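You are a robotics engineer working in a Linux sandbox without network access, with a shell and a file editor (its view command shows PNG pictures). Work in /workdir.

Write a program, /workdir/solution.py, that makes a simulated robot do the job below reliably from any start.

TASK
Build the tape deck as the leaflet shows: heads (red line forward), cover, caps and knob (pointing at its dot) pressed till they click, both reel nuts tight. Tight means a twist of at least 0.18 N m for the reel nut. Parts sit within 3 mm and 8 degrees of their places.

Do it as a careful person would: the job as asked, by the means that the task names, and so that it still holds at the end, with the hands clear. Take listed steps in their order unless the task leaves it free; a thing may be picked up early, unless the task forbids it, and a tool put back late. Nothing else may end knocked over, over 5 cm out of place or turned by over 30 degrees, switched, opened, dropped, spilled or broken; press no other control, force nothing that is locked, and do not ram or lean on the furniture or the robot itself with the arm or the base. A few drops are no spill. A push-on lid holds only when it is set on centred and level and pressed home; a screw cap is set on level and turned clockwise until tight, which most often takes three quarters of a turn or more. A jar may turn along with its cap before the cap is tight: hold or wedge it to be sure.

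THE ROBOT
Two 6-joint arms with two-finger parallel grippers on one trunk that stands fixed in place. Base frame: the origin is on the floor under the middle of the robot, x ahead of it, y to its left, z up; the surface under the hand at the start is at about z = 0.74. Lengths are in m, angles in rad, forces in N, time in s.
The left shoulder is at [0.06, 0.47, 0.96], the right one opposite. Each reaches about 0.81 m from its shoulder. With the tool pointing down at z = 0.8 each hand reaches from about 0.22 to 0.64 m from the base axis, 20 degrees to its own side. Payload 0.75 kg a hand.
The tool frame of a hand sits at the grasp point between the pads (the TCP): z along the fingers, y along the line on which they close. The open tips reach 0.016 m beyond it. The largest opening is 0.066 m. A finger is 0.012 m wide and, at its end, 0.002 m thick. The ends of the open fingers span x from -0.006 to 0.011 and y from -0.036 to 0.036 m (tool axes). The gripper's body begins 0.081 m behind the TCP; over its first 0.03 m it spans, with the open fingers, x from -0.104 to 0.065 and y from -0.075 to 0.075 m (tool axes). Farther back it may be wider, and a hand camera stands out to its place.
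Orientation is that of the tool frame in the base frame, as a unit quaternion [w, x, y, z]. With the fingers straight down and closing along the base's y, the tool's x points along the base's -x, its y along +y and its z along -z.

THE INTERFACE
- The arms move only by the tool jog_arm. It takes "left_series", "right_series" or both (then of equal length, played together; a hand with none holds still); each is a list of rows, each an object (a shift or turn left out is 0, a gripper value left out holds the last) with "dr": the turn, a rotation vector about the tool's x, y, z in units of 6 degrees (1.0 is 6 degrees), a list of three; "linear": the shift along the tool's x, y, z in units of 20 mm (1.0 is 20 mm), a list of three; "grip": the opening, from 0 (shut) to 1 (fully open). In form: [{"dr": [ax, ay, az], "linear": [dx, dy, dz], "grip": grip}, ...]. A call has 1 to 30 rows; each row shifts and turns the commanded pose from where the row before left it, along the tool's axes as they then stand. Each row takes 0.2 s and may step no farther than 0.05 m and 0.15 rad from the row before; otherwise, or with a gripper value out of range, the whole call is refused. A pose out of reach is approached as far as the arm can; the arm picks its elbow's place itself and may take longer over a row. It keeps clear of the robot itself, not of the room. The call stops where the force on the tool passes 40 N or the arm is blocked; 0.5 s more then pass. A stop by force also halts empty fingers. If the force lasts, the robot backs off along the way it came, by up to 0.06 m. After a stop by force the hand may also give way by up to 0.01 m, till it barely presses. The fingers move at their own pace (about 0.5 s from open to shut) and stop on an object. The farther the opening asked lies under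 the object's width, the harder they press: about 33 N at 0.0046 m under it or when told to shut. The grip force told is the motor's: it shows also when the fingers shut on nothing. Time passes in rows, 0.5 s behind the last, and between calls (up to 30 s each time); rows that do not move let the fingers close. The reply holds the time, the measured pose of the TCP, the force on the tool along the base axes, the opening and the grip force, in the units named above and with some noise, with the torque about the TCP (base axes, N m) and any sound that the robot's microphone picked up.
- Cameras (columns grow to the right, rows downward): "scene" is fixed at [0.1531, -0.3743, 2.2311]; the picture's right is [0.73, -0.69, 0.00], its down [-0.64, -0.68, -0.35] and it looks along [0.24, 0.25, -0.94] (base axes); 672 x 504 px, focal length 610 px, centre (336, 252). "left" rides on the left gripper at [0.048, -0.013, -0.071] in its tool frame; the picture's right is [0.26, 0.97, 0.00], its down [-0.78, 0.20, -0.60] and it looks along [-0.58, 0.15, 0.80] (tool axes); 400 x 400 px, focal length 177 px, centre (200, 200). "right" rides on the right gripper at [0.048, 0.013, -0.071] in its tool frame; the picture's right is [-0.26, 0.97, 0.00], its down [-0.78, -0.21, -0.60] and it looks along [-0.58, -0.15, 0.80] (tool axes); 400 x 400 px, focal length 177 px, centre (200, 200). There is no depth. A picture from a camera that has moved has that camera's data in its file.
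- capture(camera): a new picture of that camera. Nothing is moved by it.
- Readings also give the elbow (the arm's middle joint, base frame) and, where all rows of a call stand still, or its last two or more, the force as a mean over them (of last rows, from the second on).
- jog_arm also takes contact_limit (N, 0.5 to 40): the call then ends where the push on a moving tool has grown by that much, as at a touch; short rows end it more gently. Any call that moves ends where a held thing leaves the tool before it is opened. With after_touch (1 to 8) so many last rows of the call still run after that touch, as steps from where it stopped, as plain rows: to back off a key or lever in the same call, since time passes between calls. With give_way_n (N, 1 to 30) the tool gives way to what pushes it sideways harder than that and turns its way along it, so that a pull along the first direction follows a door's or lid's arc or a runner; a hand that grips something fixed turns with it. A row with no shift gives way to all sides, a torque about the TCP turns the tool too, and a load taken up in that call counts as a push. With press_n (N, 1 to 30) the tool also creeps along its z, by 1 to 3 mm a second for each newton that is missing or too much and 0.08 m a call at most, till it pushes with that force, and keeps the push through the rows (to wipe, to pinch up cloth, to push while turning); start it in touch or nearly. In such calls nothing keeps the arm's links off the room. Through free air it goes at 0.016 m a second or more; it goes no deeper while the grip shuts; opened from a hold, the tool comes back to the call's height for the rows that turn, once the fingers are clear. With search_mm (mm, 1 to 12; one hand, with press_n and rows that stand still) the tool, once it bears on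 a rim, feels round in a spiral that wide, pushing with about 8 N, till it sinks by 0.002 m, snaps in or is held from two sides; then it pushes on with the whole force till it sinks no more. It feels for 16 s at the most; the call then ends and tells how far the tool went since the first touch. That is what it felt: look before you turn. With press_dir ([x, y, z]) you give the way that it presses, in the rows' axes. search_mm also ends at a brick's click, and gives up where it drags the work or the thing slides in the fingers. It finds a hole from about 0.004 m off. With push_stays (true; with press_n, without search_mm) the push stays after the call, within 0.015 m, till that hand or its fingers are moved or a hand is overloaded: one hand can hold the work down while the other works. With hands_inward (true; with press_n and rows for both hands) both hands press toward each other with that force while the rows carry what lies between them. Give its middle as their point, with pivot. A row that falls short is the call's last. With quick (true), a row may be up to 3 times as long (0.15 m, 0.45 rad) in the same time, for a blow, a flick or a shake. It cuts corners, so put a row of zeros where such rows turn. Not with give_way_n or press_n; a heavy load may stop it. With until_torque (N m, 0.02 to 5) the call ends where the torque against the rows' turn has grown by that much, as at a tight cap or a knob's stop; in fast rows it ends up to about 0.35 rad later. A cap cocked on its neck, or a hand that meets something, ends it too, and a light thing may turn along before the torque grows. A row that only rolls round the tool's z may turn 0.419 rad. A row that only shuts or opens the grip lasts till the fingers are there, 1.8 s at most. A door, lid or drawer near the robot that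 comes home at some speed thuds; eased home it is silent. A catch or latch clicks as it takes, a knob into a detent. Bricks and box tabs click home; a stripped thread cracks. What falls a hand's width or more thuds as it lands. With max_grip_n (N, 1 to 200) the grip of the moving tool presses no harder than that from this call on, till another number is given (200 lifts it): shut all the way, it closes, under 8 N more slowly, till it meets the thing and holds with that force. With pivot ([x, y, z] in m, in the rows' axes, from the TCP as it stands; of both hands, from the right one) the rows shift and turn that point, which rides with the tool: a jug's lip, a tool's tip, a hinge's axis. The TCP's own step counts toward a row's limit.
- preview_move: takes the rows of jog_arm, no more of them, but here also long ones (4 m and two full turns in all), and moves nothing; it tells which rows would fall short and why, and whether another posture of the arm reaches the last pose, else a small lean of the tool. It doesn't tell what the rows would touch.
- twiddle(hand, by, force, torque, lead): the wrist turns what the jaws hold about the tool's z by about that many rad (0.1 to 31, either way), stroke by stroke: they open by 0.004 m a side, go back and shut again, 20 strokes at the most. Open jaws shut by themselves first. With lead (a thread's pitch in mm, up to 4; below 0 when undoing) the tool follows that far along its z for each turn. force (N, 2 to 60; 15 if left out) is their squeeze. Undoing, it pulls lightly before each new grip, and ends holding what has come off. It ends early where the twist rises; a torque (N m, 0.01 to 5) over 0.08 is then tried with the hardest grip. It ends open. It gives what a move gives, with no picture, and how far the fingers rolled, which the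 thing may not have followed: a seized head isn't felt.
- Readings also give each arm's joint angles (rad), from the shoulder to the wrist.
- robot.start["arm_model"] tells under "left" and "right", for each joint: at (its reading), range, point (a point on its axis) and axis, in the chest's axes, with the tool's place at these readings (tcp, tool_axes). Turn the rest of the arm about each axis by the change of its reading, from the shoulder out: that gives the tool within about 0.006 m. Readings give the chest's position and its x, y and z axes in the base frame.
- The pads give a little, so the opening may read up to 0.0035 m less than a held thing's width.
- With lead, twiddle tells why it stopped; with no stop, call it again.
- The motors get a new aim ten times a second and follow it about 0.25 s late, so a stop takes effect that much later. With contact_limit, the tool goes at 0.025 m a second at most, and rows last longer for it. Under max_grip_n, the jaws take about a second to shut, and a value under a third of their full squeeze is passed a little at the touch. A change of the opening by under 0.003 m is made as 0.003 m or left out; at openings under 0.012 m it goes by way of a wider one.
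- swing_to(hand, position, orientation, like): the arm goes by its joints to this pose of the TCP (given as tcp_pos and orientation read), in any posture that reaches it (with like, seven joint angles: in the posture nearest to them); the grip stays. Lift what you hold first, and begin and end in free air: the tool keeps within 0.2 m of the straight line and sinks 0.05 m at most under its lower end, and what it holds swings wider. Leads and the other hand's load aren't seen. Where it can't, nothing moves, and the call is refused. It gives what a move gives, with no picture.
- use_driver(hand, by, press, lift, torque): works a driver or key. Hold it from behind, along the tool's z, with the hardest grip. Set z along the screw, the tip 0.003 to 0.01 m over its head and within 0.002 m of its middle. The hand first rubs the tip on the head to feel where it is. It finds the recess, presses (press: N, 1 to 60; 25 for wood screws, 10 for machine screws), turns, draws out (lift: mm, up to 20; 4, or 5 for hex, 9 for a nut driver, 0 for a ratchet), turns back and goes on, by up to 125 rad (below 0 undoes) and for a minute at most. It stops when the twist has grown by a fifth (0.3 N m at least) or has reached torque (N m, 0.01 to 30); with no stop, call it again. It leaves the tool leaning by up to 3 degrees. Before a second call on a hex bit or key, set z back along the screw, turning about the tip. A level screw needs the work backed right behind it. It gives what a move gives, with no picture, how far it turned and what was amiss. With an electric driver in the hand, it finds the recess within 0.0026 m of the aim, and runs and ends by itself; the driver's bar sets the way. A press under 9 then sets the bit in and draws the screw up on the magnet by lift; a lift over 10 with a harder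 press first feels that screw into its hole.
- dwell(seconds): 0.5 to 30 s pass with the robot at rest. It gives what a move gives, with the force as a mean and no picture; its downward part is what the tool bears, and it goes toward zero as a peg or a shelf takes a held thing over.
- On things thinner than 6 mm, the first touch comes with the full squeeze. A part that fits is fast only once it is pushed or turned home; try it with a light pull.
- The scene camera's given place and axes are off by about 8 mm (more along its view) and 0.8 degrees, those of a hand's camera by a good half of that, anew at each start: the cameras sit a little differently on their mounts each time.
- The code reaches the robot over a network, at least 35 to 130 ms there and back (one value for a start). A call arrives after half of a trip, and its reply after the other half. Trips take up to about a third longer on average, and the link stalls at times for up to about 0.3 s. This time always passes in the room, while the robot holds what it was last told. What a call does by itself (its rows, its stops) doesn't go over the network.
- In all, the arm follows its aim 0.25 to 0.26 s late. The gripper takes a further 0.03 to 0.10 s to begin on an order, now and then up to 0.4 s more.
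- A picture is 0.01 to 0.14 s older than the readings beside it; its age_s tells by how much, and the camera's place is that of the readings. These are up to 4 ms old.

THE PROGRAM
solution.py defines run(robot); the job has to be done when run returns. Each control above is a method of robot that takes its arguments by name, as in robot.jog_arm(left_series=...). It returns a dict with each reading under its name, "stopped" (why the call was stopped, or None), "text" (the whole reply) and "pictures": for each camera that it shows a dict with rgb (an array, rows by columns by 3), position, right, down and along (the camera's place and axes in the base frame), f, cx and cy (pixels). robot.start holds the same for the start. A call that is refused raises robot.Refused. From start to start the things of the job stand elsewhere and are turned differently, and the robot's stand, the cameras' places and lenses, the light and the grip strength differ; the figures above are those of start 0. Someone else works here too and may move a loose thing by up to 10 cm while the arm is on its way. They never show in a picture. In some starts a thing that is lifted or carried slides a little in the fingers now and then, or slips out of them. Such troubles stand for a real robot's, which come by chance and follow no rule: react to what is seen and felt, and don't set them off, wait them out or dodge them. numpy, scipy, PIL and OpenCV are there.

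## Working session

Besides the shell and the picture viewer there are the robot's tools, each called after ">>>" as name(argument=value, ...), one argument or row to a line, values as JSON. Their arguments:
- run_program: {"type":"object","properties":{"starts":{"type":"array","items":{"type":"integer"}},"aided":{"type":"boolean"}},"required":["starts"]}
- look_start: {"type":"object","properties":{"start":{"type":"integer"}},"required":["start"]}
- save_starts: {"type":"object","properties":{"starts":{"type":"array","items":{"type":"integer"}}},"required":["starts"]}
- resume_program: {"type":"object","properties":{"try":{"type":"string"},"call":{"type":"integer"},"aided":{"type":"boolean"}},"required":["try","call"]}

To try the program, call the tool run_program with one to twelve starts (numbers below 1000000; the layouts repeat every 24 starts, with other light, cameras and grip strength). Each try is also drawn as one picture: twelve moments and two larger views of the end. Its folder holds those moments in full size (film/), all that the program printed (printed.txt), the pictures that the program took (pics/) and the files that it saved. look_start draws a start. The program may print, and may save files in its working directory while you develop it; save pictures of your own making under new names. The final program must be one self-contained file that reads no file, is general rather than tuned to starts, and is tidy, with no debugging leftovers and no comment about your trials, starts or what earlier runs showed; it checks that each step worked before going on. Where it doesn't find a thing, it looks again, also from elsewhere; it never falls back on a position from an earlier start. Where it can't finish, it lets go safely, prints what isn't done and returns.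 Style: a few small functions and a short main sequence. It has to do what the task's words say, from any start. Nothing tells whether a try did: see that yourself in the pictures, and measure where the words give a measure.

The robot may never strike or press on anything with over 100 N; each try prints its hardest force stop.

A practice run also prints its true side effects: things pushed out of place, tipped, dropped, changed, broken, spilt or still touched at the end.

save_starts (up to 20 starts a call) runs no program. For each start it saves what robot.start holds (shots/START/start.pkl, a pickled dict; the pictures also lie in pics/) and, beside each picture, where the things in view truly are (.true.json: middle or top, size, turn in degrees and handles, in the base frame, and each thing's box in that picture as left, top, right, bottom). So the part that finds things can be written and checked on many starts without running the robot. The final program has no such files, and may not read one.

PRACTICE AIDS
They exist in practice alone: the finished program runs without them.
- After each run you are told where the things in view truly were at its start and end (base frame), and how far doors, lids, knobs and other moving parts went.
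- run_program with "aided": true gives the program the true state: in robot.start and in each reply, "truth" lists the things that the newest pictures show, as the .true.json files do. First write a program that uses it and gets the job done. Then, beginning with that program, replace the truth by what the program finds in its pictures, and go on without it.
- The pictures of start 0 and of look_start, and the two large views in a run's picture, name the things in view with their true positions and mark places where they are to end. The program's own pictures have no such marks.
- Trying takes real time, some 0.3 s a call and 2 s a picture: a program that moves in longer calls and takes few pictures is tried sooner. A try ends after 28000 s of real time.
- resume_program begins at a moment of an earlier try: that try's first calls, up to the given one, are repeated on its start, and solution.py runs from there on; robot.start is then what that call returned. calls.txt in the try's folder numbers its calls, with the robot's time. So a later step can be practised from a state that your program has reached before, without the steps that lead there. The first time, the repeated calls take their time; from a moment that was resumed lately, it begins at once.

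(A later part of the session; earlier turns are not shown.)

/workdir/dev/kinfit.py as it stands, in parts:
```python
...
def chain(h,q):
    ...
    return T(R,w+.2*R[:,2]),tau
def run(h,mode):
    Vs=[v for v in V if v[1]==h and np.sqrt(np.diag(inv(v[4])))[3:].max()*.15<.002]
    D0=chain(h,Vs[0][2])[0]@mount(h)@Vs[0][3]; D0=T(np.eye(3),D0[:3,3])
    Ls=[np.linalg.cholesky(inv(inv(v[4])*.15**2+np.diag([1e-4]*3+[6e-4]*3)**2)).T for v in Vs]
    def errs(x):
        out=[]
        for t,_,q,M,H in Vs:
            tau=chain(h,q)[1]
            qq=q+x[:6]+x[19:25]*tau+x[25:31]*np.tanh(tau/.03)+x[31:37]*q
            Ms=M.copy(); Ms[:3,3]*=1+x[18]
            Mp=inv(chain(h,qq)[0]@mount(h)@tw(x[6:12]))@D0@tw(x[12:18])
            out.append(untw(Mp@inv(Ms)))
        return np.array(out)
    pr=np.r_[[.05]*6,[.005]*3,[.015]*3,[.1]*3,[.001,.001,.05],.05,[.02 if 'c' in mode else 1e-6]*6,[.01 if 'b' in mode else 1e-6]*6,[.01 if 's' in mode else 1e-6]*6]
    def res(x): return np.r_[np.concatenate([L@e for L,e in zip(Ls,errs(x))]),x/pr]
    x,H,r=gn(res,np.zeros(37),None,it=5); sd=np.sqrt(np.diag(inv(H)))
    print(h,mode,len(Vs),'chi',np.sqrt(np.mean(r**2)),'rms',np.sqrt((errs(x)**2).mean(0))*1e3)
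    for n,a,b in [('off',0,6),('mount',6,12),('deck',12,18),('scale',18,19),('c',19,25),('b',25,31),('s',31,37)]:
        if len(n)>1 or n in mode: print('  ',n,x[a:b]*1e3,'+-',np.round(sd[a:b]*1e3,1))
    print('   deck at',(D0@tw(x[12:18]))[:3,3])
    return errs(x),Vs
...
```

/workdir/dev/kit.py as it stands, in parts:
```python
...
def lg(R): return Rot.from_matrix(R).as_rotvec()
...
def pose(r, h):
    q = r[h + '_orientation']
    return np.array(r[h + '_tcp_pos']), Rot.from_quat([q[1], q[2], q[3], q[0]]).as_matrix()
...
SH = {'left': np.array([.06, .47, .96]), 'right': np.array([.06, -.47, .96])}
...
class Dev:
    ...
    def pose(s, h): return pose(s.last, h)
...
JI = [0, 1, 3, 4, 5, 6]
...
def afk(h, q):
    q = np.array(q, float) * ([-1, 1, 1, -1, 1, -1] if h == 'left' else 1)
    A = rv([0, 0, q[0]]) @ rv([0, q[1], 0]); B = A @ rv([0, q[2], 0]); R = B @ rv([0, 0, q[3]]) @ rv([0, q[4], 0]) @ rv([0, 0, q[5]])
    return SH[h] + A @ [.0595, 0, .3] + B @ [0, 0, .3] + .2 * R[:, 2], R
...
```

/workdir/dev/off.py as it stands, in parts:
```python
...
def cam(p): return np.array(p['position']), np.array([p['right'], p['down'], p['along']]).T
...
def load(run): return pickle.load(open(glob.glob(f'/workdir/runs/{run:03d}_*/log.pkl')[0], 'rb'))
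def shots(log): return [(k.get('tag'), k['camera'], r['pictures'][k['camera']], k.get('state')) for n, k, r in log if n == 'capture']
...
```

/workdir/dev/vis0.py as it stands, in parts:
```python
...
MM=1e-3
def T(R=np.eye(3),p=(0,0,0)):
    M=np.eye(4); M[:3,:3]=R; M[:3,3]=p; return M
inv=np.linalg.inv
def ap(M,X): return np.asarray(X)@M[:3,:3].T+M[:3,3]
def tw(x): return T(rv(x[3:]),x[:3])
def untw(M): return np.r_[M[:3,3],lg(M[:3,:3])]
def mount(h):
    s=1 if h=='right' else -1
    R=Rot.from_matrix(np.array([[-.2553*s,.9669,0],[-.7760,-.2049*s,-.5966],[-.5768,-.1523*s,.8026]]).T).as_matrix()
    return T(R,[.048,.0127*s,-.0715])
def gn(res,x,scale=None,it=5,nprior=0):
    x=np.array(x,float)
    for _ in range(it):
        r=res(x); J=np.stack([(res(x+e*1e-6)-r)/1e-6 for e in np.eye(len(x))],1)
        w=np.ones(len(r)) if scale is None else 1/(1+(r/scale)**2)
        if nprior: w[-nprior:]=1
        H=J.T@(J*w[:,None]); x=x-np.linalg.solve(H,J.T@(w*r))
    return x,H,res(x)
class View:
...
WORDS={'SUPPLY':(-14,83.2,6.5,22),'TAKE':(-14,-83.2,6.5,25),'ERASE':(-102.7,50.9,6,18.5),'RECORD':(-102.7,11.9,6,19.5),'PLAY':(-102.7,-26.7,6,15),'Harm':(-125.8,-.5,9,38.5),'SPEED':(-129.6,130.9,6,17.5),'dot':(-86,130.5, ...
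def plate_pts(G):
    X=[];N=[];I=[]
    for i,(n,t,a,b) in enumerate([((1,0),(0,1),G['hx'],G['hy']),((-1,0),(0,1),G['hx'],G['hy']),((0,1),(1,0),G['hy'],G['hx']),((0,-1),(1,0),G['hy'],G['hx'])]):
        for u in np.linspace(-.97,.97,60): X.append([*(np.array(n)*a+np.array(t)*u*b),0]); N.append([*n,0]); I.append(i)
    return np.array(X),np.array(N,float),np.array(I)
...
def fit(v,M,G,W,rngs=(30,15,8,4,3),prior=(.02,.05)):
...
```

```bash
cd /workdir; cat > /tmp/a.py <<'E'
exec(open('/workdir/dev/vis0.py').read())
L=load(7); S=shots(L)
V,G,W=pickle.load(open('dev/ba3.pkl','rb')); Q={v[0]:v for v in V}
for s in S[:19]:
    p=s[2]; 
    c,R=cam(p); M=T(Rot.from_matrix(R).as_matrix(),c)
    P,Rt=pose(s[3],'right'); m=inv(T(Rt,P))@M
    print(s[0],p['position'],p['right'],p['f'],p['cx'],p.get('age_s'),np.round(untw(inv(mount('right'))@m)*1e3,1), np.round(np.sqrt(np.diag(inv(Q[s[0]][4])))*150,2) if s[0] in Q else '')
print(L[0][2].keys()); print(L[0][2]['arm_model']['right'])
print([ (n,k if n!='capture' else '') for n,k,r in L[1:8]])
E
python3 /tmp/a.py
```

```text
R0 [ 0.4242 -0.1106  1.1114] [ 0.7077 -0.7065  0.0065] 176.6 200.0 0.1 [ 0.1  1.2  0.3 -0.3 -0.3 -0.7] [0.38 0.29 0.07 0.74 1.04 0.3 ]
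R1 [ 0.3891 -0.0982  1.0764] [ 0.4797 -0.8774  0.0065] 176.6 200.0 0.1 [ 0.5  0.9  0.1 -0.6 -0.1 -0.4] [0.18 0.17 0.1  0.6  0.45 0.27]
R2 [ 0.4491 -0.1991  1.0241] [ 0.8217 -0.5698 -0.0056] 176.6 200.0 0.101 [-0.   0.8  0.3 -2.6  0.2  0.9] [0.29 0.13 0.16 0.46 0.79 0.44]
R3 [ 0.3514 -0.1916  0.9767] [ 0.6985 -0.7156  0.0033] 176.6 200.0 0.114 [ 0.2  1.2  0.5 -0.4  0.4 -0.5] [0.17 0.14 0.07 0.78 0.81 0.21]
R4 [ 0.3211 -0.0991  0.9578] [ 0.904  -0.4276 -0.0047] 176.6 200.0 0.108 [-0.2  1.   0.6 -0.5 -0.9  0.6] [0.11 0.1  0.03 0.48 0.63 0.21]
R5 [ 0.2877 -0.0051  0.9572] [ 0.9012 -0.4334  0.0038] 176.6 200.0 0.122 [-0.4  0.8  0.1 -0.9  0.3 -0.3] [0.29 0.69 0.43 4.62 1.83 0.4 ]
R6 [ 0.3552 -0.0031  0.9563] [ 0.6123 -0.7905  0.0103] 176.6 200.0 0.126 [ 0.1  0.6 -0.  -2.4  0.4 -0.3] [0.15 0.28 0.06 1.61 0.75 0.65]
R7 [ 0.4348 -0.0509  0.9635] [ 0.7512 -0.6601  0.0036] 176.6 200.0 0.116 [ 0.2  0.8  0.1  0.3 -1.4  0.6] [0.62 0.23 0.13 0.47 2.4  1.36]
R8 [ 0.4539 -0.1951  0.973 ] [ 0.5764 -0.8171  0.0045] 176.6 200.0 0.093 [ 0.2  0.6  0.3 -1.1 -0.  -0.8] [ 1.26  3.89  0.87 14.74  1.32  5.32]
R9 [ 0.3036 -0.2353  0.971 ] [ 0.895  -0.4459 -0.0071] 176.6 200.0 0.1 [-0.3  1.   0.1 -0.3 -0.6  0.8] [0.17 0.33 0.24 1.94 0.9  0.25]
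R10 [ 0.2447 -0.2775  0.9566] [-0.4805  0.8761  0.0394] 176.6 200.0 0.122 [-0.4 -1.1 -0.4  0.9 -1.9  0.2] [0.14 0.36 0.31 1.22 0.62 1.06]
R11 [ 0.2536 -0.1405  0.9494] [-0.1569  0.9865  0.0469] 176.6 200.0 0.119 [-0.9 -0.4 -0.5  0.2 -0.5 -1.2] [0.08 0.07 0.03 0.42 0.3  0.21]
R12 [ 0.2723 -0.0895  0.9232] [-0.7029  0.7066  0.0814] 176.6 200.0 0.116 [-0.2 -0.6 -0.8 -0.6  0.   0.5] [0.18 0.13 0.05 0.62 1.01 0.79]
R13 [ 0.3743 -0.251   0.9763] [-0.8945  0.446   0.0326] 176.6 200.0 0.123 [ 0.4 -1.1 -0.7 -0.5  0.6  2. ] [0.13 0.13 0.03 0.37 0.42 0.45]
R14 [ 0.3308 -0.1452  1.0626] [ 0.1664  0.9858 -0.0211] 176.6 200.0 0.102 [-1.1 -0.4  0.2  0.4 -0.8 -1.6] [0.17 0.12 0.05 0.4  0.41 0.34]
R15 [ 0.326  -0.0878  1.0175] [ 0.7107  0.7033 -0.0109] 176.6 200.0 0.113 [-1.3 -0.3  0.4 -0.7 -1.  -0.4] [0.2  0.14 0.06 0.44 0.64 0.56]
R16 [ 0.4287 -0.2469  1.0082] [-0.9778 -0.2079  0.027 ] 176.6 200.0 0.094 [ 1.  -0.9 -0.3  0.9  0.2  0.4] [0.16 0.08 0.04 0.32 0.46 0.37]
R17 [ 0.2283 -0.256   0.8864] [-0.5965  0.7907  0.1383] 176.6 200.0 0.114 [-0.4 -0.3 -0.6 -0.   1.3  0.6] [0.47 0.41 0.4  1.26 0.86 0.83]
R18 [ 0.3847 -0.2002  0.9002] [-0.4206  0.8992  0.1207] 176.6 200.0 0.097 [-0.6 -0.4 -0.8  0.1  0.7  1.5] [10.33  4.31 11.56 19.3  18.1   9.81]
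dict_keys(['stopped', 'text', 'clock', 'left_tcp_pos', 'left_orientation', 'left_force', 'left_ft_torque', 'left_gripper_width', 'left_grip_force', 'left_joint angles', 'left_elbow', 'right_tcp_pos', 'right_orientation', 'right_force', 'right_ft_torque', 'right_gripper_width', 'right_grip_force', 'right_joint angles', 'right_elbow', 'chest position', 'chest axes', 'pictures', 'arm_model'])
{'at': [0.91944, 0.36041, 0.0, 1.33308, 0.0007, 1.47236, 0.91333], 'range': [[-3.05433, 3.05433], [-1.81514, 1.22173], [0.0, 0.0], [0.03491, 3.10669], [-3.05433, 3.05433], [-1.8326, 2.19911], [-3.05433, 3.05433]], 'point': [[0.06, -0.47, -0.0481], [0.06, -0.47, 0.0], [0.06, -0.47, 0.0], [0.1579, -0.3416, 0.2597], [0.2783, -0.1837, 0.2353], [0.3385, -0.1048, 0.223], [0.3369, -0.1068, 0.1183]], 'axis': [[0.0, 0.0, 1.0], [-0.7952, 0.6063, 0.0], [0.0, 0.0, 0.0], [-0.7952, 0.6063, 0.0], [0.6018, 0.7892, -0.1223], [-0.7952, 0.6064, 0.0006], [-0.0151, -0.0188, -0.9997]], 'slides': [False, False, False, False, False, False, False], 'tcp': [0.3355, -0.1085, 0.0233], 'tool_axes': [[-0.9999, -0.005, 0.0144], [-0.0053, 0.9998, -0.0187], [-0.0143, -0.0188, -0.9997]]}
[('swing_to', {'hand': 'left', 'position': [0.3, 0.5, 1.05], 'orientation': [0.0, 0.0, 1.0, 0.0]}), ('swing_to', {'hand': 'right', 'position': [0.42, -0.12, 1.04], 'orientation': [-0.06522520484379242, 0.8398964580465329, 0.4770604171937849, 0.250465508126101]}), ('dwell', {'seconds': 0.5}), ('capture', ''), ('swing_to', {'hand': 'right', 'position': [0.38, -0.1, 1.0], 'orientation': [-0.03186629747772863, 0.8951334438305918, 0.3629722022802902, 0.25684983393578736]}), ('dwell', {'seconds': 0.5}), ('capture', '')]
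```

```bash
cd /workdir; python3 - <<'E'
s=open('dev/kinfit.py').read()
s=s.replace("def run(h,mode):","L7=load(7); S7={s[0]:s for s in shots(L7)}\ndef rd(t):\n    c,R=cam(S7[t][2]); return T(Rot.from_matrix(R).as_matrix(),c)\nRD={t:rd(t) for t in S7}\ndef run(h,mode):")
s=s.replace("Mp=inv(chain(h,qq)[0]@mount(h)@tw(x[6:12]))","Mp=inv(chain(h,qq)[0]@inv(chain(h,q)[0])@RD[t]@tw(x[6:12]))")
s=s.replace("[6e-4]*3","[3e-4]*3")
open('dev/kinfit.py','w').write(s)
E
python3 dev/kinfit.py | grep -v '^   [sb] '
```

```text
right  15 chi 1.8979471537243349 rms [0.7112 0.607  0.3267 2.5967 2.2595 1.6448]
   off [-13.5961   2.4125  -0.1116  79.2993 -33.987   12.6931] +- [34.7  0.9  0.5  0.2  0.2 14.1]
   mount [ 4.8668 -3.8266 -0.0453  3.7193 -4.1336 -1.219 ] +- [ 0.7  0.1  0.2  0.1  8.4 11.3]
   deck [-1.8163 25.8101 15.7226 -4.5194  0.9879 11.0021] +- [13.1 12.7  0.4  0.5  0.5 34.7]
   scale [-43.1838] +- [0.3]
   deck at [ 0.4261 -0.0935  0.8114]
right c 15 chi 1.8397239106523133 rms [0.7049 0.6    0.3431 2.6085 2.2439 1.5342]
   off [-13.7495   4.6441  -1.3741  79.3578 -34.0733  13.0999] +- [34.7  1.5  1.1  0.2  0.2 14.1]
   mount [ 4.8178 -3.982   0.1509  3.6982 -3.7773 -1.6256] +- [ 0.7  0.1  0.2  0.2  8.4 11.3]
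   deck [-1.1907 26.3614 15.5253 -4.1769  0.5248 11.1727] +- [13.1 12.7  0.5  0.6  0.6 34.7]
   scale [-42.5656] +- [0.5]
   c [  0.      -0.1551  -0.337   -2.773    2.9211 -37.7435] +- [20.   0.1  0.3  1.7  1.1 14. ]
   deck at [ 0.4268 -0.093   0.8112]
right cb 15 chi 1.7694430260116865 rms [0.6995 0.5891 0.3408 2.4971 2.1885 1.3777]
   off [-13.7419   5.1172  -1.765   79.592  -33.9353  13.3486] +- [34.7  9.9  9.9  0.2  0.2 14.1]
   mount [ 4.7873 -3.846  -0.1677  3.6825 -3.5627 -1.5449] +- [ 0.7  0.1  0.2  0.2  8.4 11.3]
   deck [-0.9156 26.7256 16.1624 -3.5882  0.0685 11.1699] +- [13.1 12.7  0.5  0.6  0.6 34.7]
   scale [-41.9816] +- [0.5]
   c [  0.      -0.195   -0.7795 -14.0123  -2.6583  -0.3089] +- [20.   0.1  0.3  5.4  1.6 20. ]
   deck at [ 0.427  -0.0926  0.8118]
right cbs 15 chi 1.6893739592559263 rms [0.6889 0.5552 0.3031 2.4587 2.0711 1.369 ]
   off [-15.1822   4.5875 -27.3298  79.6914 -34.0099  11.6749] +- [34.7 10.2 11.4  0.3  0.2 14.1]
   mount [ 4.9179 -4.2887 -0.2317  3.1563 -4.6808  0.1088] +- [ 0.8  0.2  0.2  0.2  8.4 11.3]
   deck [-0.4148 28.3834 15.3632 -3.3493 -0.1329 12.5071] +- [13.2 12.8  0.6  0.6  0.6 34.7]
   scale [-35.3683] +- [1.6]
   c [ 0.     -0.0631  1.3683 -3.5904 -1.5623  0.2577] +- [20.   0.6  0.8  6.9  1.9 20. ]
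   deck at [ 0.4275 -0.091   0.811 ]
right cb 15 chi 1.7694430260116865 rms [0.6995 0.5891 0.3408 2.4971 2.1885 1.3777]
   off [-13.7419   5.1172  -1.765   79.592  -33.9353  13.3486] +- [34.7  9.9  9.9  0.2  0.2 14.1]
   mount [ 4.7873 -3.846  -0.1677  3.6825 -3.5627 -1.5449] +- [ 0.7  0.1  0.2  0.2  8.4 11.3]
   deck [-0.9156 26.7256 16.1624 -3.5882  0.0685 11.1699] +- [13.1 12.7  0.5  0.6  0.6 34.7]
   scale [-41.9816] +- [0.5]
   c [  0.      -0.195   -0.7795 -14.0123  -2.6583  -0.3089] +- [20.   0.1  0.3  5.4  1.6 20. ]
   deck at [ 0.427  -0.0926  0.8118]
R0 [ 1.5 -0.4  0.2 -0.8 -3.3 -0.5] [ 0.78  0.18  1.54 -0.    0.93  2.87] [0.   5.55 3.6  0.02 0.2  0.01]
R1 [ 0.6  0.2 -0.   0.4 -1.3 -0.7] [ 0.94  0.18  1.67  2.86 -0.85  0.32] [ 0.    5.42  3.49  0.11 -0.16  0.01]
R2 [ 1.2  0.7  0.9  2.7 -4.  -0.9] [0.5  0.17 1.9  0.47 0.59 2.09] [ 0.    5.14  3.26 -0.08  0.19  0.01]
R3 [-0.1 -0.2 -0.1 -0.4  0.1 -1.1] [0.76 0.04 2.19 0.   0.51 2.87] [0.   4.02 2.88 0.02 0.15 0.01]
R4 [-0.  -0.5 -0.4 -2.5 -0.8  0.1] [0.91 0.21 2.05 0.28 0.4  2.43] [ 0.    4.99  2.83 -0.02  0.19  0.01]
R6 [-0.5 -1.2  0.3 -6.4  2.4 -2.4] [ 1.09  0.5   1.63  2.64 -0.52  0.55] [ 0.    6.72  3.13  0.11 -0.16  0.01]
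R9 [ 0.3 -0.6 -0.2 -3.3 -1.8 -0.3] [ 0.62 -0.12  2.44  0.59  0.43  1.9 ] [ 0.    2.95  2.69 -0.06  0.13  0.01]
R10 [-0.3  0.4 -0.2  0.7  1.5 -0.3] [ 0.76 -0.03  2.21  0.    0.82 -0.  ] [ 0.    3.74  3.   -0.    0.17  0.  ]
R11 [ 0.3  0.   0.1  0.4 -1.3 -0.6] [ 0.99  0.25  1.85 -0.19  0.86  0.69] [ 0.    5.49  3.15  0.11  0.17 -0.  ]
R12 [-0.8 -1.3  0.5 -4.9  4.1  2. ] [1.03 0.44 1.65 0.   0.74 0.  ] [ 0.    6.56  3.26 -0.    0.26  0.  ]
R13 [ 0.2  0.4  0.   0.7 -1.2 -0.1] [ 0.65  0.31  1.67  0.06  1.12 -0.74] [ 0.    5.91  3.24 -0.08  0.09  0.  ]
R14 [-0.9 -0.2 -0.1 -0.6  2.3  2.2] [0.78 0.34 1.34 0.   1.49 0.69] [ 0.    6.29  3.47  0.06  0.05 -0.  ]
R15 [-0.2  0.2 -0.1  0.7  0.9 -0.8] [0.86 0.39 1.41 0.   1.35 1.39] [ 0.    6.44  3.36  0.08  0.01 -0.  ]
R16 [ 0.1  0.3 -0.3  1.1 -0.3  0.6] [ 0.65  0.38  1.47 -0.    1.33 -1.39] [ 0.    6.32  3.31 -0.08 -0.    0.  ]
R17 [-1.  -0.5  0.5 -0.9  2.2  3.1] [ 0.86  0.    2.49 -0.04  0.06  0.03] [ 0.    3.43  2.47  0.    0.4  -0.  ]
left c 5 chi 1.131024382219984 rms [0.2831 0.5578 0.1722 1.3939 1.5168 0.7919]
   off [ 14.0412 -26.0425  15.5587 -76.87   -28.5605  13.6344] +- [34.4  7.9 10.5  0.6  2.4 14.3]
   mount [-0.3822  0.0788 11.8386  2.5566  2.9645  3.9701] +- [ 0.6  0.8  1.3  0.3  8.5 11.4]
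   deck [18.8196  5.2138  8.2325 -2.5805  4.8765 10.8454] +- [19.3 12.9  1.2  0.9  0.7 34.4]
   scale [-38.2783] +- [1.7]
   c [  0.       0.8877   1.0754  36.0172  12.292  -16.1304] +- [20.   0.5  3.1 10.9  6.8 18.2]
   deck at [ 0.4345 -0.0911  0.8184]
```

```bash
cd /workdir; cat > dev/ba4.py <<'E'
__name__='x'
exec(open('/workdir/dev/kinfit.py').read())
import sys
h='right'
Vs=[v for v in V if v[1]==h]; obs=[]
for t,_,q,M,H in Vs:
    v=View(S7[t][2],h,S7[t][3][h+'_gripper_width']); M,o=fit(v,M,G,W,rngs=(3,),prior=(.003,.01)); obs.append(o)
names=list(WORDS); D0=T(np.eye(3),[.427,-.092,.81]); I=plate_pts(G)[2]
def run(mode):
    groups=dict(off=[.05]*6,mount=[.005]*3+[.015]*3,deck=[.1]*3+[.002,.002,.05],hw=[.02,.02],W=[.01]*16,f=[.02],pp=[3,3],k=[.05],c=[.02]*6,b=[.01]*6,s=[.01]*6,L=[.003]*3,tw=[.01]*4)
    use=['off','mount','deck','hw','W']+mode.split(); pr=np.concatenate([groups[k] for k in use])
    def un(x):
        d={k:np.zeros(len(v)) for k,v in groups.items()}; i=0
        for k in use: d[k]=x[i:i+len(groups[k])]; i+=len(groups[k])
        return d
    def res(x,det=False):
        d=un(x); X=plate_pts(dict(hx=G['hx']*.96+d['hw'][0],hy=G['hy']*.96+d['hw'][1]))[0]; r=[]
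        def px(Y):
            u=Y[...,:2]/Y[...,2:]; return u*(1+d['k'][0]*(u*u).sum(-1,keepdims=True))*176.6*(1+d['f'][0])+199.5+d['pp']
        for (t,_,q,M,H),o in zip(Vs,obs):
            tau=chain(h,q)[1]; qq=q+d['off']+d['c']*tau+d['b']*np.tanh(tau/.03)+d['s']*q
            M=inv(chain(h,qq)[0]@inv(chain(h,q)[0])@RD[t]@tw(d['mount']))@D0@tw(d['deck']); ok=o['ok']
            a=((px(ap(M,X[ok]))-o['uv'][ok])*o['n'][ok]).sum(1)
            b=[2*(px(ap(M,np.r_[W[k]*MM*.96+d['W'][2*names.index(k):][:2],0]))-w[0]) for k,w in o['ws'].items()]
            if det: print(t,[ (i,round(float(np.median(a[I[ok]==i])),2)) for i in range(4) if (I[ok]==i).sum()>3],np.round(np.ravel(b)/2,1))
            r+= [a]+b
        return np.r_[np.concatenate(r),x/pr*.3]
    x=np.zeros(len(pr)); x[:6]=[-.013,0,0,.079,-.033,.013]
    x,H,r=gn(res,x,None,it=3); x,H,r=gn(res,x,.5,it=4,nprior=len(pr)); d=un(x)
    print('==',mode,'med',np.median(np.abs(r[:-len(pr)])))
    for k in use:
        if k!='W': print('  ',k,d[k]*1e3)
    return res,x
for m in ['','f','f pp k','c b','f pp k c b s']: res,x=run(m)
res(x,True)
E
python3 dev/ba4.py
```

```text
==  med 0.097319606130067
   off [-12.2237   0.8889   0.7931  79.0111 -34.0876  26.1321]
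   mount [  4.2142  -3.4279  -0.896    4.5936   3.7068 -11.9319]
   deck [-1.4101 -1.1275  2.0637 -4.0404  1.2281 12.2834]
   hw [-0.2086 -0.1039]
== f med 0.09584446878737017
   off [-12.2233   0.531    0.9086  79.0036 -34.0961  26.4518]
   mount [  4.1944  -3.4293  -0.8542   4.5995   3.8983 -12.1803]
   deck [-1.4033 -1.1194  2.2147 -3.8666  1.0269 12.268 ]
   hw [-0.2024 -0.0975]
   f [-0.3287]
== f pp k med 0.09282373481727874
   off [-12.1604  -0.953    1.2893  79.1148 -34.0459  29.1338]
   mount [  3.9318  -3.5715  -0.444    3.589    5.0017 -14.4981]
   deck [-1.3982 -1.0023  2.7535 -3.1052  0.3821 12.2633]
   hw [-0.279  -0.1571]
   f [-0.488]
   pp [-241.5185  156.3226]
   k [-1.5364]
== c b med 0.08419097510190708
   off [-12.3135  -0.2053   0.945   79.3002 -33.9963  27.1117]
   mount [  4.1754  -3.8587  -0.3197   4.2855   4.194  -12.1384]
   deck [-0.8266 -0.4329  2.5449 -2.9498 -0.2764 12.1174]
   hw [-0.1137 -0.0167]
   c [ 0.     -0.0418 -0.5817 -3.8212  2.3657 -0.5942]
   b [ 0.     -0.0082  0.0378  0.2999  0.6918 -3.1247]
== f pp k c b s med 0.08498680305024012
   off [-12.3614  -7.8346  -0.2805  79.494  -33.9715  21.7992]
   mount [ 4.4383 -4.399   0.6584  4.1209  0.3838 -8.0441]
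   deck [-0.4368  0.3902  2.9762 -0.9783 -1.9447 12.5171]
   hw [0.1073 0.2709]
   f [-2.2552]
   pp [-176.6767 -168.1395]
   k [-1.5008]
   c [ 0.      1.5668 -1.4292 -2.3756  3.6574 -0.0331]
   b [ 0.     -0.3134 -0.0112  0.269   0.4755 -2.0592]
   s [ 0.6273 -8.5283  1.575  -0.1223  0.4132 -0.1698]
R0 [(0, 0.06), (1, -0.12), (2, -0.05), (3, 0.04)] [ 0.1 -0.1 -0.1 -0.1  0.3  0.1  0.1 -0.2]
R1 [(0, -0.03), (1, 0.03), (2, 0.06), (3, -0.0)] [ 0.4  0.3 -0.  -0.   0.2  0.1 -0.1  0. ]
R2 [(0, -0.1), (1, -0.14), (2, 0.03), (3, 0.16)] [ 0.3  0.1  0.3 -0.1]
R3 [(1, 0.06), (3, -0.29)] [-0.4 -0.1  0.1  0.1  0.  -0.1  0.  -0.  -0.4 -0.4]
R4 [(1, 0.13), (2, 0.1), (3, 0.24)] [-0.1 -0.1 -0.1 -0.2 -0.4 -0.9 -0.1 -0.1 -0.4 -0.4 -0.1 -0.  -0.   0.1]
R5 [(1, 0.03), (2, -0.15)] [-0.1 -0.2  0.1 -0. ]
R6 [(1, -0.17), (2, -0.04)] [-0.2 -0.4 -0.1 -0.6]
R7 [(0, 0.09), (1, -0.1), (2, 0.11), (3, 0.06)] []
R8 [(0, -0.02), (1, -0.03), (3, 0.01)] []
R9 [(1, 0.02), (3, -0.05)] [0.  0.5 0.3 0.3 0.1 0.  0.2 0.2]
R10 [(0, 0.03), (1, -0.38), (2, 0.15), (3, 0.14)] [0.6 0.1]
R11 [(0, -0.08), (1, -0.05), (3, -0.07)] [ 0.  -0.4  0.2 -0.2 -0.1 -0.4 -0.2 -0.4]
R12 [(1, 0.19), (2, -0.02)] [-0.9 -1.   0.7 -0.   0.1 -0.4]
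R13 [(0, -0.05), (1, -0.06), (2, -0.07), (3, -0.08)] [ 0.1  0.3 -0.   0. ]
R14 [(0, -0.09), (1, 0.07), (2, 0.11), (3, 0.13)] [-0.4  0.  -0.9 -0.   0.3 -0.1 -0.4  0.1 -0.4  0.2 -0.7  0.2 -0.1  0.1  0.  -0. ]
R15 [(0, -0.07), (1, -0.03), (2, 0.06), (3, -0.04)] [ 0.1 -0.3 -0.1 -0.  -0.2  0.3 -0.3  0.6  0.  -0.2 -0.3  0.6]
R16 [(0, 0.05), (1, 0.03), (2, 0.18), (3, 0.05)] [-0.  -0.1 -0.  -0.4 -0.3  0.2 -0.3  0.3  0.5 -1.1 -0.1 -0. ]
R17 [(0, -0.07), (1, 0.02), (2, 0.09), (3, -0.04)] []
R18 [(0, -0.05), (3, 0.14)] []
```

```bash
cd /workdir; python3 - <<'E'
import json,glob,collections
D=collections.defaultdict(list)
for f in sorted(glob.glob('shots/*/pics/*.true.json')):
    for t in json.load(open(f))['things']: D[t['name']].append((f.split('/')[1],t))
for k,v in D.items():
    print(k,len(v),collections.Counter(tuple(t['size']) for _,t in v).most_common(4), {kk for _,t in v for kk in t})
for k in D:
    if any(w in k for w in('deck','cover','knob','chass','tray','stand')):
        for s,t in D[k][:12]: print(s,t)
E
```

```text
reel table 144 [((0.05, 0.05, 0.016), 144)] {'box', 'tilt', 'centre', 'foot_top_z', 'name', 'size', 'yaw'}
full reel 72 [((0.127, 0.127, 0.012), 72)] {'box', 'tilt', 'centre', 'foot_top_z', 'name', 'size', 'yaw'}
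empty reel 72 [((0.127, 0.127, 0.012), 72)] {'box', 'tilt', 'centre', 'foot_top_z', 'name', 'size', 'yaw'}
roller spacer 213 [((0.016, 0.016, 0.01), 213)] {'box', 'tilt', 'centre', 'foot_top_z', 'name', 'size', 'yaw'}
guide roller 144 [((0.026, 0.026, 0.014), 144)] {'box', 'tilt', 'centre', 'foot_top_z', 'name', 'size', 'yaw'}
pinch roller 72 [((0.032, 0.032, 0.014), 72)] {'box', 'tilt', 'centre', 'foot_top_z', 'name', 'size', 'yaw'}
reel nut 138 [((0.028, 0.028, 0.018), 138)] {'box', 'tilt', 'centre', 'foot_top_z', 'name', 'size', 'yaw'}
roller cap 216 [((0.016, 0.016, 0.013), 216)] {'box', 'tilt', 'centre', 'foot_top_z', 'name', 'size', 'yaw'}
erase head 72 [((0.02, 0.022, 0.028), 72)] {'box', 'tilt', 'centre', 'foot_top_z', 'name', 'size', 'yaw'}
record head 9 [((0.02, 0.022, 0.028), 9)] {'box', 'tilt', 'centre', 'foot_top_z', 'name', 'size', 'yaw'}
```

```bash
cd /workdir
cat > /tmp/a.py <<'E'
exec(open('/workdir/dev/vis0.py').read())
for run in (5,7,8,9):
    try: L=load(run)
    except Exception as e: print(run,e); continue
    print('run',run,{n:(bool(r.get('pictures'))) for n,k,r in L})
    for h in SH:
        E=[];F=[];C=[]
        for n,k,r in L:
            if 'clock' in r:
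                q=np.array(r[h+'_joint angles'])[JI]; p,R=afk(h,q); P,Rt=pose(r,h); E.append(np.r_[P-p,lg(Rt@R.T)])
            elif k['camera']==h:
                r0=k['state']; q=np.array(r0[h+'_joint angles'])[JI]; p,R=afk(h,q); c,Rc=cam(r['pictures'][h]); M=T(R,p)@mount(h); C.append(np.r_[c-M[:3,3],lg(M[:3,:3].T@Rc)])
        print(h,len(E),np.mean(E,0)*1e3,np.std(E,0)*1e3)
        if C: print('   cam',np.mean(C,0)*1e3,np.std(C,0)*1e3)
L=load(7); print(L[3][2]['text'])
E
python3 /tmp/a.py; cat runs/009_start3/printed.txt | head -50 | cut -c1-220
```

```text
run 5 {'start': True, 'swing_to': False, 'capture': True}
left 13 [-0.0511 -0.0008  0.2227  0.3715  0.392   0.0971] [0.1967 0.1925 0.3702 0.3855 0.9936 0.7857]
right 13 [ 0.0784 -0.065   0.3024  0.3685  0.028  -0.8895] [0.1635 0.294  0.3824 0.8672 1.3508 1.0783]
   cam [-0.4545 -0.9913  0.022  -0.9635 -0.6381  0.9649] [0.3576 0.2719 0.4357 1.5596 0.8145 1.0722]
run 7 {'start': True, 'swing_to': False, 'dwell': False, 'capture': True, 'jog_arm': False}
left 101 [-0.0961  0.0036  0.1766  0.1181  0.4461  0.4447] [0.2775 0.1837 0.2629 0.9834 1.0004 1.0673]
   cam [-0.1655  0.285   0.1757 -1.0495  1.3454 -2.1512] [0.2654 0.2037 0.3352 0.9834 0.7509 0.6997]
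right 101 [ 0.0727 -0.0303  0.2342 -0.0541 -0.3116 -0.6098] [0.2691 0.2201 0.2413 0.8674 1.3738 1.0677]
   cam [-0.5688 -0.8617  0.0611 -0.9153 -0.2466  0.5061] [0.28   0.2196 0.3036 0.9021 0.8436 0.9958]
run 8 {'start': True, 'swing_to': False}
left 2 [-0.0027 -0.0768  0.4776 -0.0501 -1.0627  0.3033] [0.1016 0.1453 0.0402 1.7248 0.0089 0.0131]
right 2 [ 0.0572  0.082  -0.178  -0.5077  0.7251 -0.554 ] [0.1491 0.0839 0.0796 0.1289 1.592  0.4329]
run 9 {'start': True, 'swing_to': False}
left 2 [-0.0027 -0.0768  0.4776 -0.0501 -1.0627  0.3033] [0.1016 0.1453 0.0402 1.7248 0.0089 0.0131]
right 2 [ 0.0572  0.082  -0.178  -0.5077  0.7251 -0.554 ] [0.1491 0.0839 0.0796 0.1289 1.592  0.4329]
clock: 5.3
left_tcp_pos: [0.3006, 0.4988, 1.0463]
left_orientation: [-0.01, 0.002, 1.0, 0.0]
left_force: [2.5, -0.1, 0.3]
left_mean force: [1.5, -0.18, 0.8]
left_ft_torque: [0.02, 0.02, 0.04]
left_gripper_width: 0.066
left_grip_force: 0.0
left_joint angles: [-0.117, -0.372, 0.0, 1.993, -0.003, 1.539, -0.12]
left_elbow: [0.007, 0.464, 1.2611]
right_tcp_pos: [0.4182, -0.1172, 1.0251]
right_orientation: [-0.06, 0.84, 0.484, 0.235]
right_force: [1.8, 2.3, -0.2]
right_mean force: [2.14, 2.34, 0.49]
right_ft_torque: [0.0, 0.04, 0.02]
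right_gripper_width: 0.066
right_grip_force: 0.1
right_joint angles: [0.778, 0.178, 0.0, 1.539, -0.003, 0.934, 2.875]
right_elbow: [0.139, -0.392, 1.2452]
chest position: [-0.0002, 0.0002, 0.9602]
chest axes: [[1.0, 0.0, 0.0], [0.0, 1.0, 0.0], [0.0, 0.0, 1.0]]
[array([ 0.6077,  0.4302,  1.9947, -2.2758,  1.28  , -1.2198]), array([ 0.6077,  0.4302,  1.9947,  0.8658, -1.28  ,  1.9218])]
refused it found no way there; nothing moved
refused it found no way there; nothing moved
[array([ 0.6077,  0.4302,  1.9947, -2.2758,  1.28  ,  0.351 ]), array([ 0.6077,  0.4302,  1.9947,  0.8658, -1.28  , -2.7906])]
refused it found no way there; nothing moved
refused it found no way there; nothing moved
[array([ 0.6077,  0.4302,  1.9947, -2.2758,  1.28  , -2.7906]), array([ 0.6077,  0.4302,  1.9947,  0.8658, -1.28  ,  0.351 ])]
refused it found no way there; nothing moved
refused it found no way there; nothing moved
```

```bash
cd /workdir; cat > dev/k2.py <<'E'
import numpy as np, pickle, time, cv2
from scipy.spatial.transform import Rotation as Rot
np.set_printoptions(precision=3, suppress=True, linewidth=220)
MM = 1e-3; inv = np.linalg.inv; norm = np.linalg.norm
def rv(v): return cv2.Rodrigues(np.asarray(v, float))[0]
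def lg(R): return Rot.from_matrix(R).as_rotvec()
def unit(v): v = np.asarray(v, float); return v / norm(v)
def T(R=np.eye(3), p=(0, 0, 0)):
    M = np.eye(4); M[:3, :3] = R; M[:3, 3] = p; return M
def ap(M, X): return np.asarray(X) @ M[:3, :3].T + M[:3, 3]
def tw(x): return T(rv(x[3:]), x[:3])
def untw(M): return np.r_[M[:3, 3], lg(M[:3, :3])]
def rz(a): c, s = np.cos(a), np.sin(a); return np.array([[c, -s, 0], [s, c, 0], [0, 0, 1]])
def ry(a): c, s = np.cos(a), np.sin(a); return np.array([[c, 0, s], [0, 1, 0], [-s, 0, c]])
SH = {'left': np.array([.06, .47, .96]), 'right': np.array([.06, -.47, .96])}
SG = {'left': np.array([-1, 1, 1, -1, 1, -1]), 'right': np.ones(6)}
LO = np.array([-3.054, -1.815, .035, -3.054, -1.833, -3.054]); HI = np.array([3.054, 1.222, 3.107, 3.054, 2.199, 3.054])
DOWN = np.diag([-1., 1, -1])
def tool(az, tilt, roll=0): return rz(np.radians(az)) @ ry(-np.radians(tilt)) @ DOWN @ rz(np.radians(roll))
def azim(h, p): return np.degrees(np.arctan2(p[1] - SH[h][1], p[0] - SH[h][0]))
def chain(h, q):
    A = rz(q[0]) @ ry(q[1]); B = A @ ry(q[2]); D = B @ rz(q[3]) @ ry(q[4]); R = D @ rz(q[5])
    e = SH[h] + A @ [.0595, 0, .3]; w = e + .3 * B[:, 2]
    return T(R, w + .2 * R[:, 2]), np.array([[0, 0, 1], A[:, 1], B[:, 1], B[:, 2], D[:, 1], R[:, 2]]), np.array([SH[h], SH[h], e, e, w, w])
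def fk(h, q): return chain(h, q)[0]
def jac(h, q):
    M, a, p = chain(h, q); return np.vstack([np.cross(a, M[:3, 3] - p).T, a.T])
def grav(h, q):
    M, a, p = chain(h, q); tau = np.zeros(6); A = rz(q[0]) @ ry(q[1])
    for m, c, n in [(.79, p[0] + A @ [.012, 0, .2], 2), (.32, p[2] + a[3] * .105, 3), (.41, p[2] + a[3] * .25, 4), (.115, p[4] + a[5] * .047, 5), (.6, ap(M, [-.015, 0, -.11]), 6)]:
        tau[:n] += (np.cross(c - p[:n], [0, 0, -9.81 * m]) * a[:n]).sum(1)
    return tau
def ik(h, M):
    R = M[:3, :3]; w = M[:3, 3] - .2 * R[:, 2] - SH[h]; q1 = np.arctan2(w[1], w[0]); r = np.hypot(w[0], w[1]); D = norm(w)
    a, b, off = np.hypot(.0595, .3), .3, np.arctan2(.0595, .3); c = (D * D - a * a - b * b) / (2 * a * b)
    if abs(c) > 1: return []
    e = np.arccos(c); q2 = np.arctan2(r, w[2]) - np.arctan2(b * np.sin(e), a + b * np.cos(e)) - off; q3 = e + off
    W = (rz(q1) @ ry(q2 + q3)).T @ R
    out = [np.array([q1, q2, q3, np.arctan2(s * W[1, 2], s * W[0, 2]), s * np.arccos(np.clip(W[2, 2], -1, 1)), np.arctan2(s * W[2, 1], -s * W[2, 0])]) for s in (1, -1)]
    return [q for q in out if (q > LO).all() and (q < HI).all()]
def tcp(r, h):
    q = r[h + '_orientation']; return T(Rot.from_quat([*q[1:], q[0]]).as_matrix(), r[h + '_tcp_pos'])
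def joints(r, h):
    q = np.delete(r[h + '_joint angles'], 2) * SG[h]; M, a, p = chain(h, q); X = tcp(r, h); J = jac(h, q)
    Je = np.zeros((3, 6)); Je[:, :2] = np.cross(a[:2], p[2] - p[:2]).T
    A = np.vstack([J[:3] * 8, J[3:] * .7, np.eye(6), Je * 8])
    b = np.r_[(X - M)[:3, 3] * 8, lg(X[:3, :3] @ M[:3, :3].T) * .7, np.zeros(6), (r[h + '_elbow'] - p[2]) * 8]
    return q + np.linalg.lstsq(A, b, rcond=None)[0]
def rows_between(A, B, step=.045, rstep=.14):
    d = inv(A) @ B; w = lg(d[:3, :3]); n = max(1, int(np.ceil(max(norm(d[:3, 3]) / step, norm(w) / rstep))))
    return [{'linear': (rv(-w * i / n) @ d[:3, 3] / n / .02).tolist(), 'dr': (w / n / np.radians(6)).tolist()} for i in range(n)]
class Dev:
    def __init__(s, robot):
        s.r = robot; s.last = robot.start; s.log = [('start', {}, robot.start)]
        s.cmd = {h: joints(robot.start, h) for h in SH}
    def call(s, name, **k):
        r = getattr(s.r, name)(**k); s.log.append((name, dict(k, cmd=dict(s.cmd)), r))
        if 'clock' in r: s.last = r
        return r
    def q(s, h): return joints(s.last, h)
    def play(s, h, qs, still=0, **k):
        rows = []
        for q in qs: rows += rows_between(fk(h, s.cmd[h]), fk(h, q)); s.cmd[h] = np.array(q)
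        rows += [{}] * still
        for i in range(0, len(rows), 30): r = s.call('jog_arm', **{h + '_series': rows[i:i + 30]}, **k)
        return r
    def jmove(s, h, q1, rate=.12, **k):
        q0 = s.cmd[h]; n = int(np.ceil(np.abs(q1 - q0).sum() / rate)) + 1
        return s.play(h, [q0 + (q1 - q0) * i / n for i in range(1, n + 1)], **k)
    def grip(s, h, w, **k): return s.call('jog_arm', **{h + '_series': [{'grip': float(min(1, w / .066))}]}, **k)
    def shot(s, cam, tag=''):
        r = s.r.capture(camera=cam); s.log.append(('capture', {'camera': cam, 'tag': tag, 'state': {k: v for k, v in s.last.items() if k not in ('pictures', 'truth')}}, r))
        return r['pictures'][cam]
    def save(s, name='log.pkl'): pickle.dump(s.log, open(name, 'wb'))
E
cat dev/k2.py > solution.py; cat >> solution.py <<'E'
def run(robot):
    d=Dev(robot); h='right'; t0=time.time()
    p=np.array([.52,-.12,.93]); q0=ik(h,T(tool(azim(h,p)+25,25,180),p))[0]; print(q0)
    d.jmove(h,q0,still=2)
    def show(tag):
        q=d.q(h); r=d.last; F=np.r_[r.get(h+'_mean force',r[h+'_force']),r[h+'_ft_torque']]
        print(tag,np.round((d.cmd[h]-q0)*1e3,1),np.round((q-q0)*1e3,1),np.round(jac(h,q).T@F,2))
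    show('s')
    for x in list(range(0,46,3))+list(range(42,-30,-3)):
        d.play(h,[q0+x*MM],still=2); show('step')
    for i in range(4): d.call('dwell',seconds=1); show('dwell')
    for i in range(3):
        d.play(h,[q0+np.array([1,2,1.3,1,1,1])*a*MM*(-1)**k for k,a in enumerate([16,14,12,10,8,6,4,2,0])],still=2); show('dither')
    for i in range(3):
        d.play(h,[q0-.04,q0-.04,q0-.02,q0-.01,q0-.005,q0],still=2); show('up')
    for i in range(3):
        d.play(h,[q0+.04,q0+.04,q0+.02,q0+.01,q0+.005,q0],still=2); show('down')
    for i in range(3):
        d.play(h,[q0+.04,q0+.04,q0],still=2); show('fast down')
    print(time.time()-t0); d.save()
E
```

```text
(no output)
```

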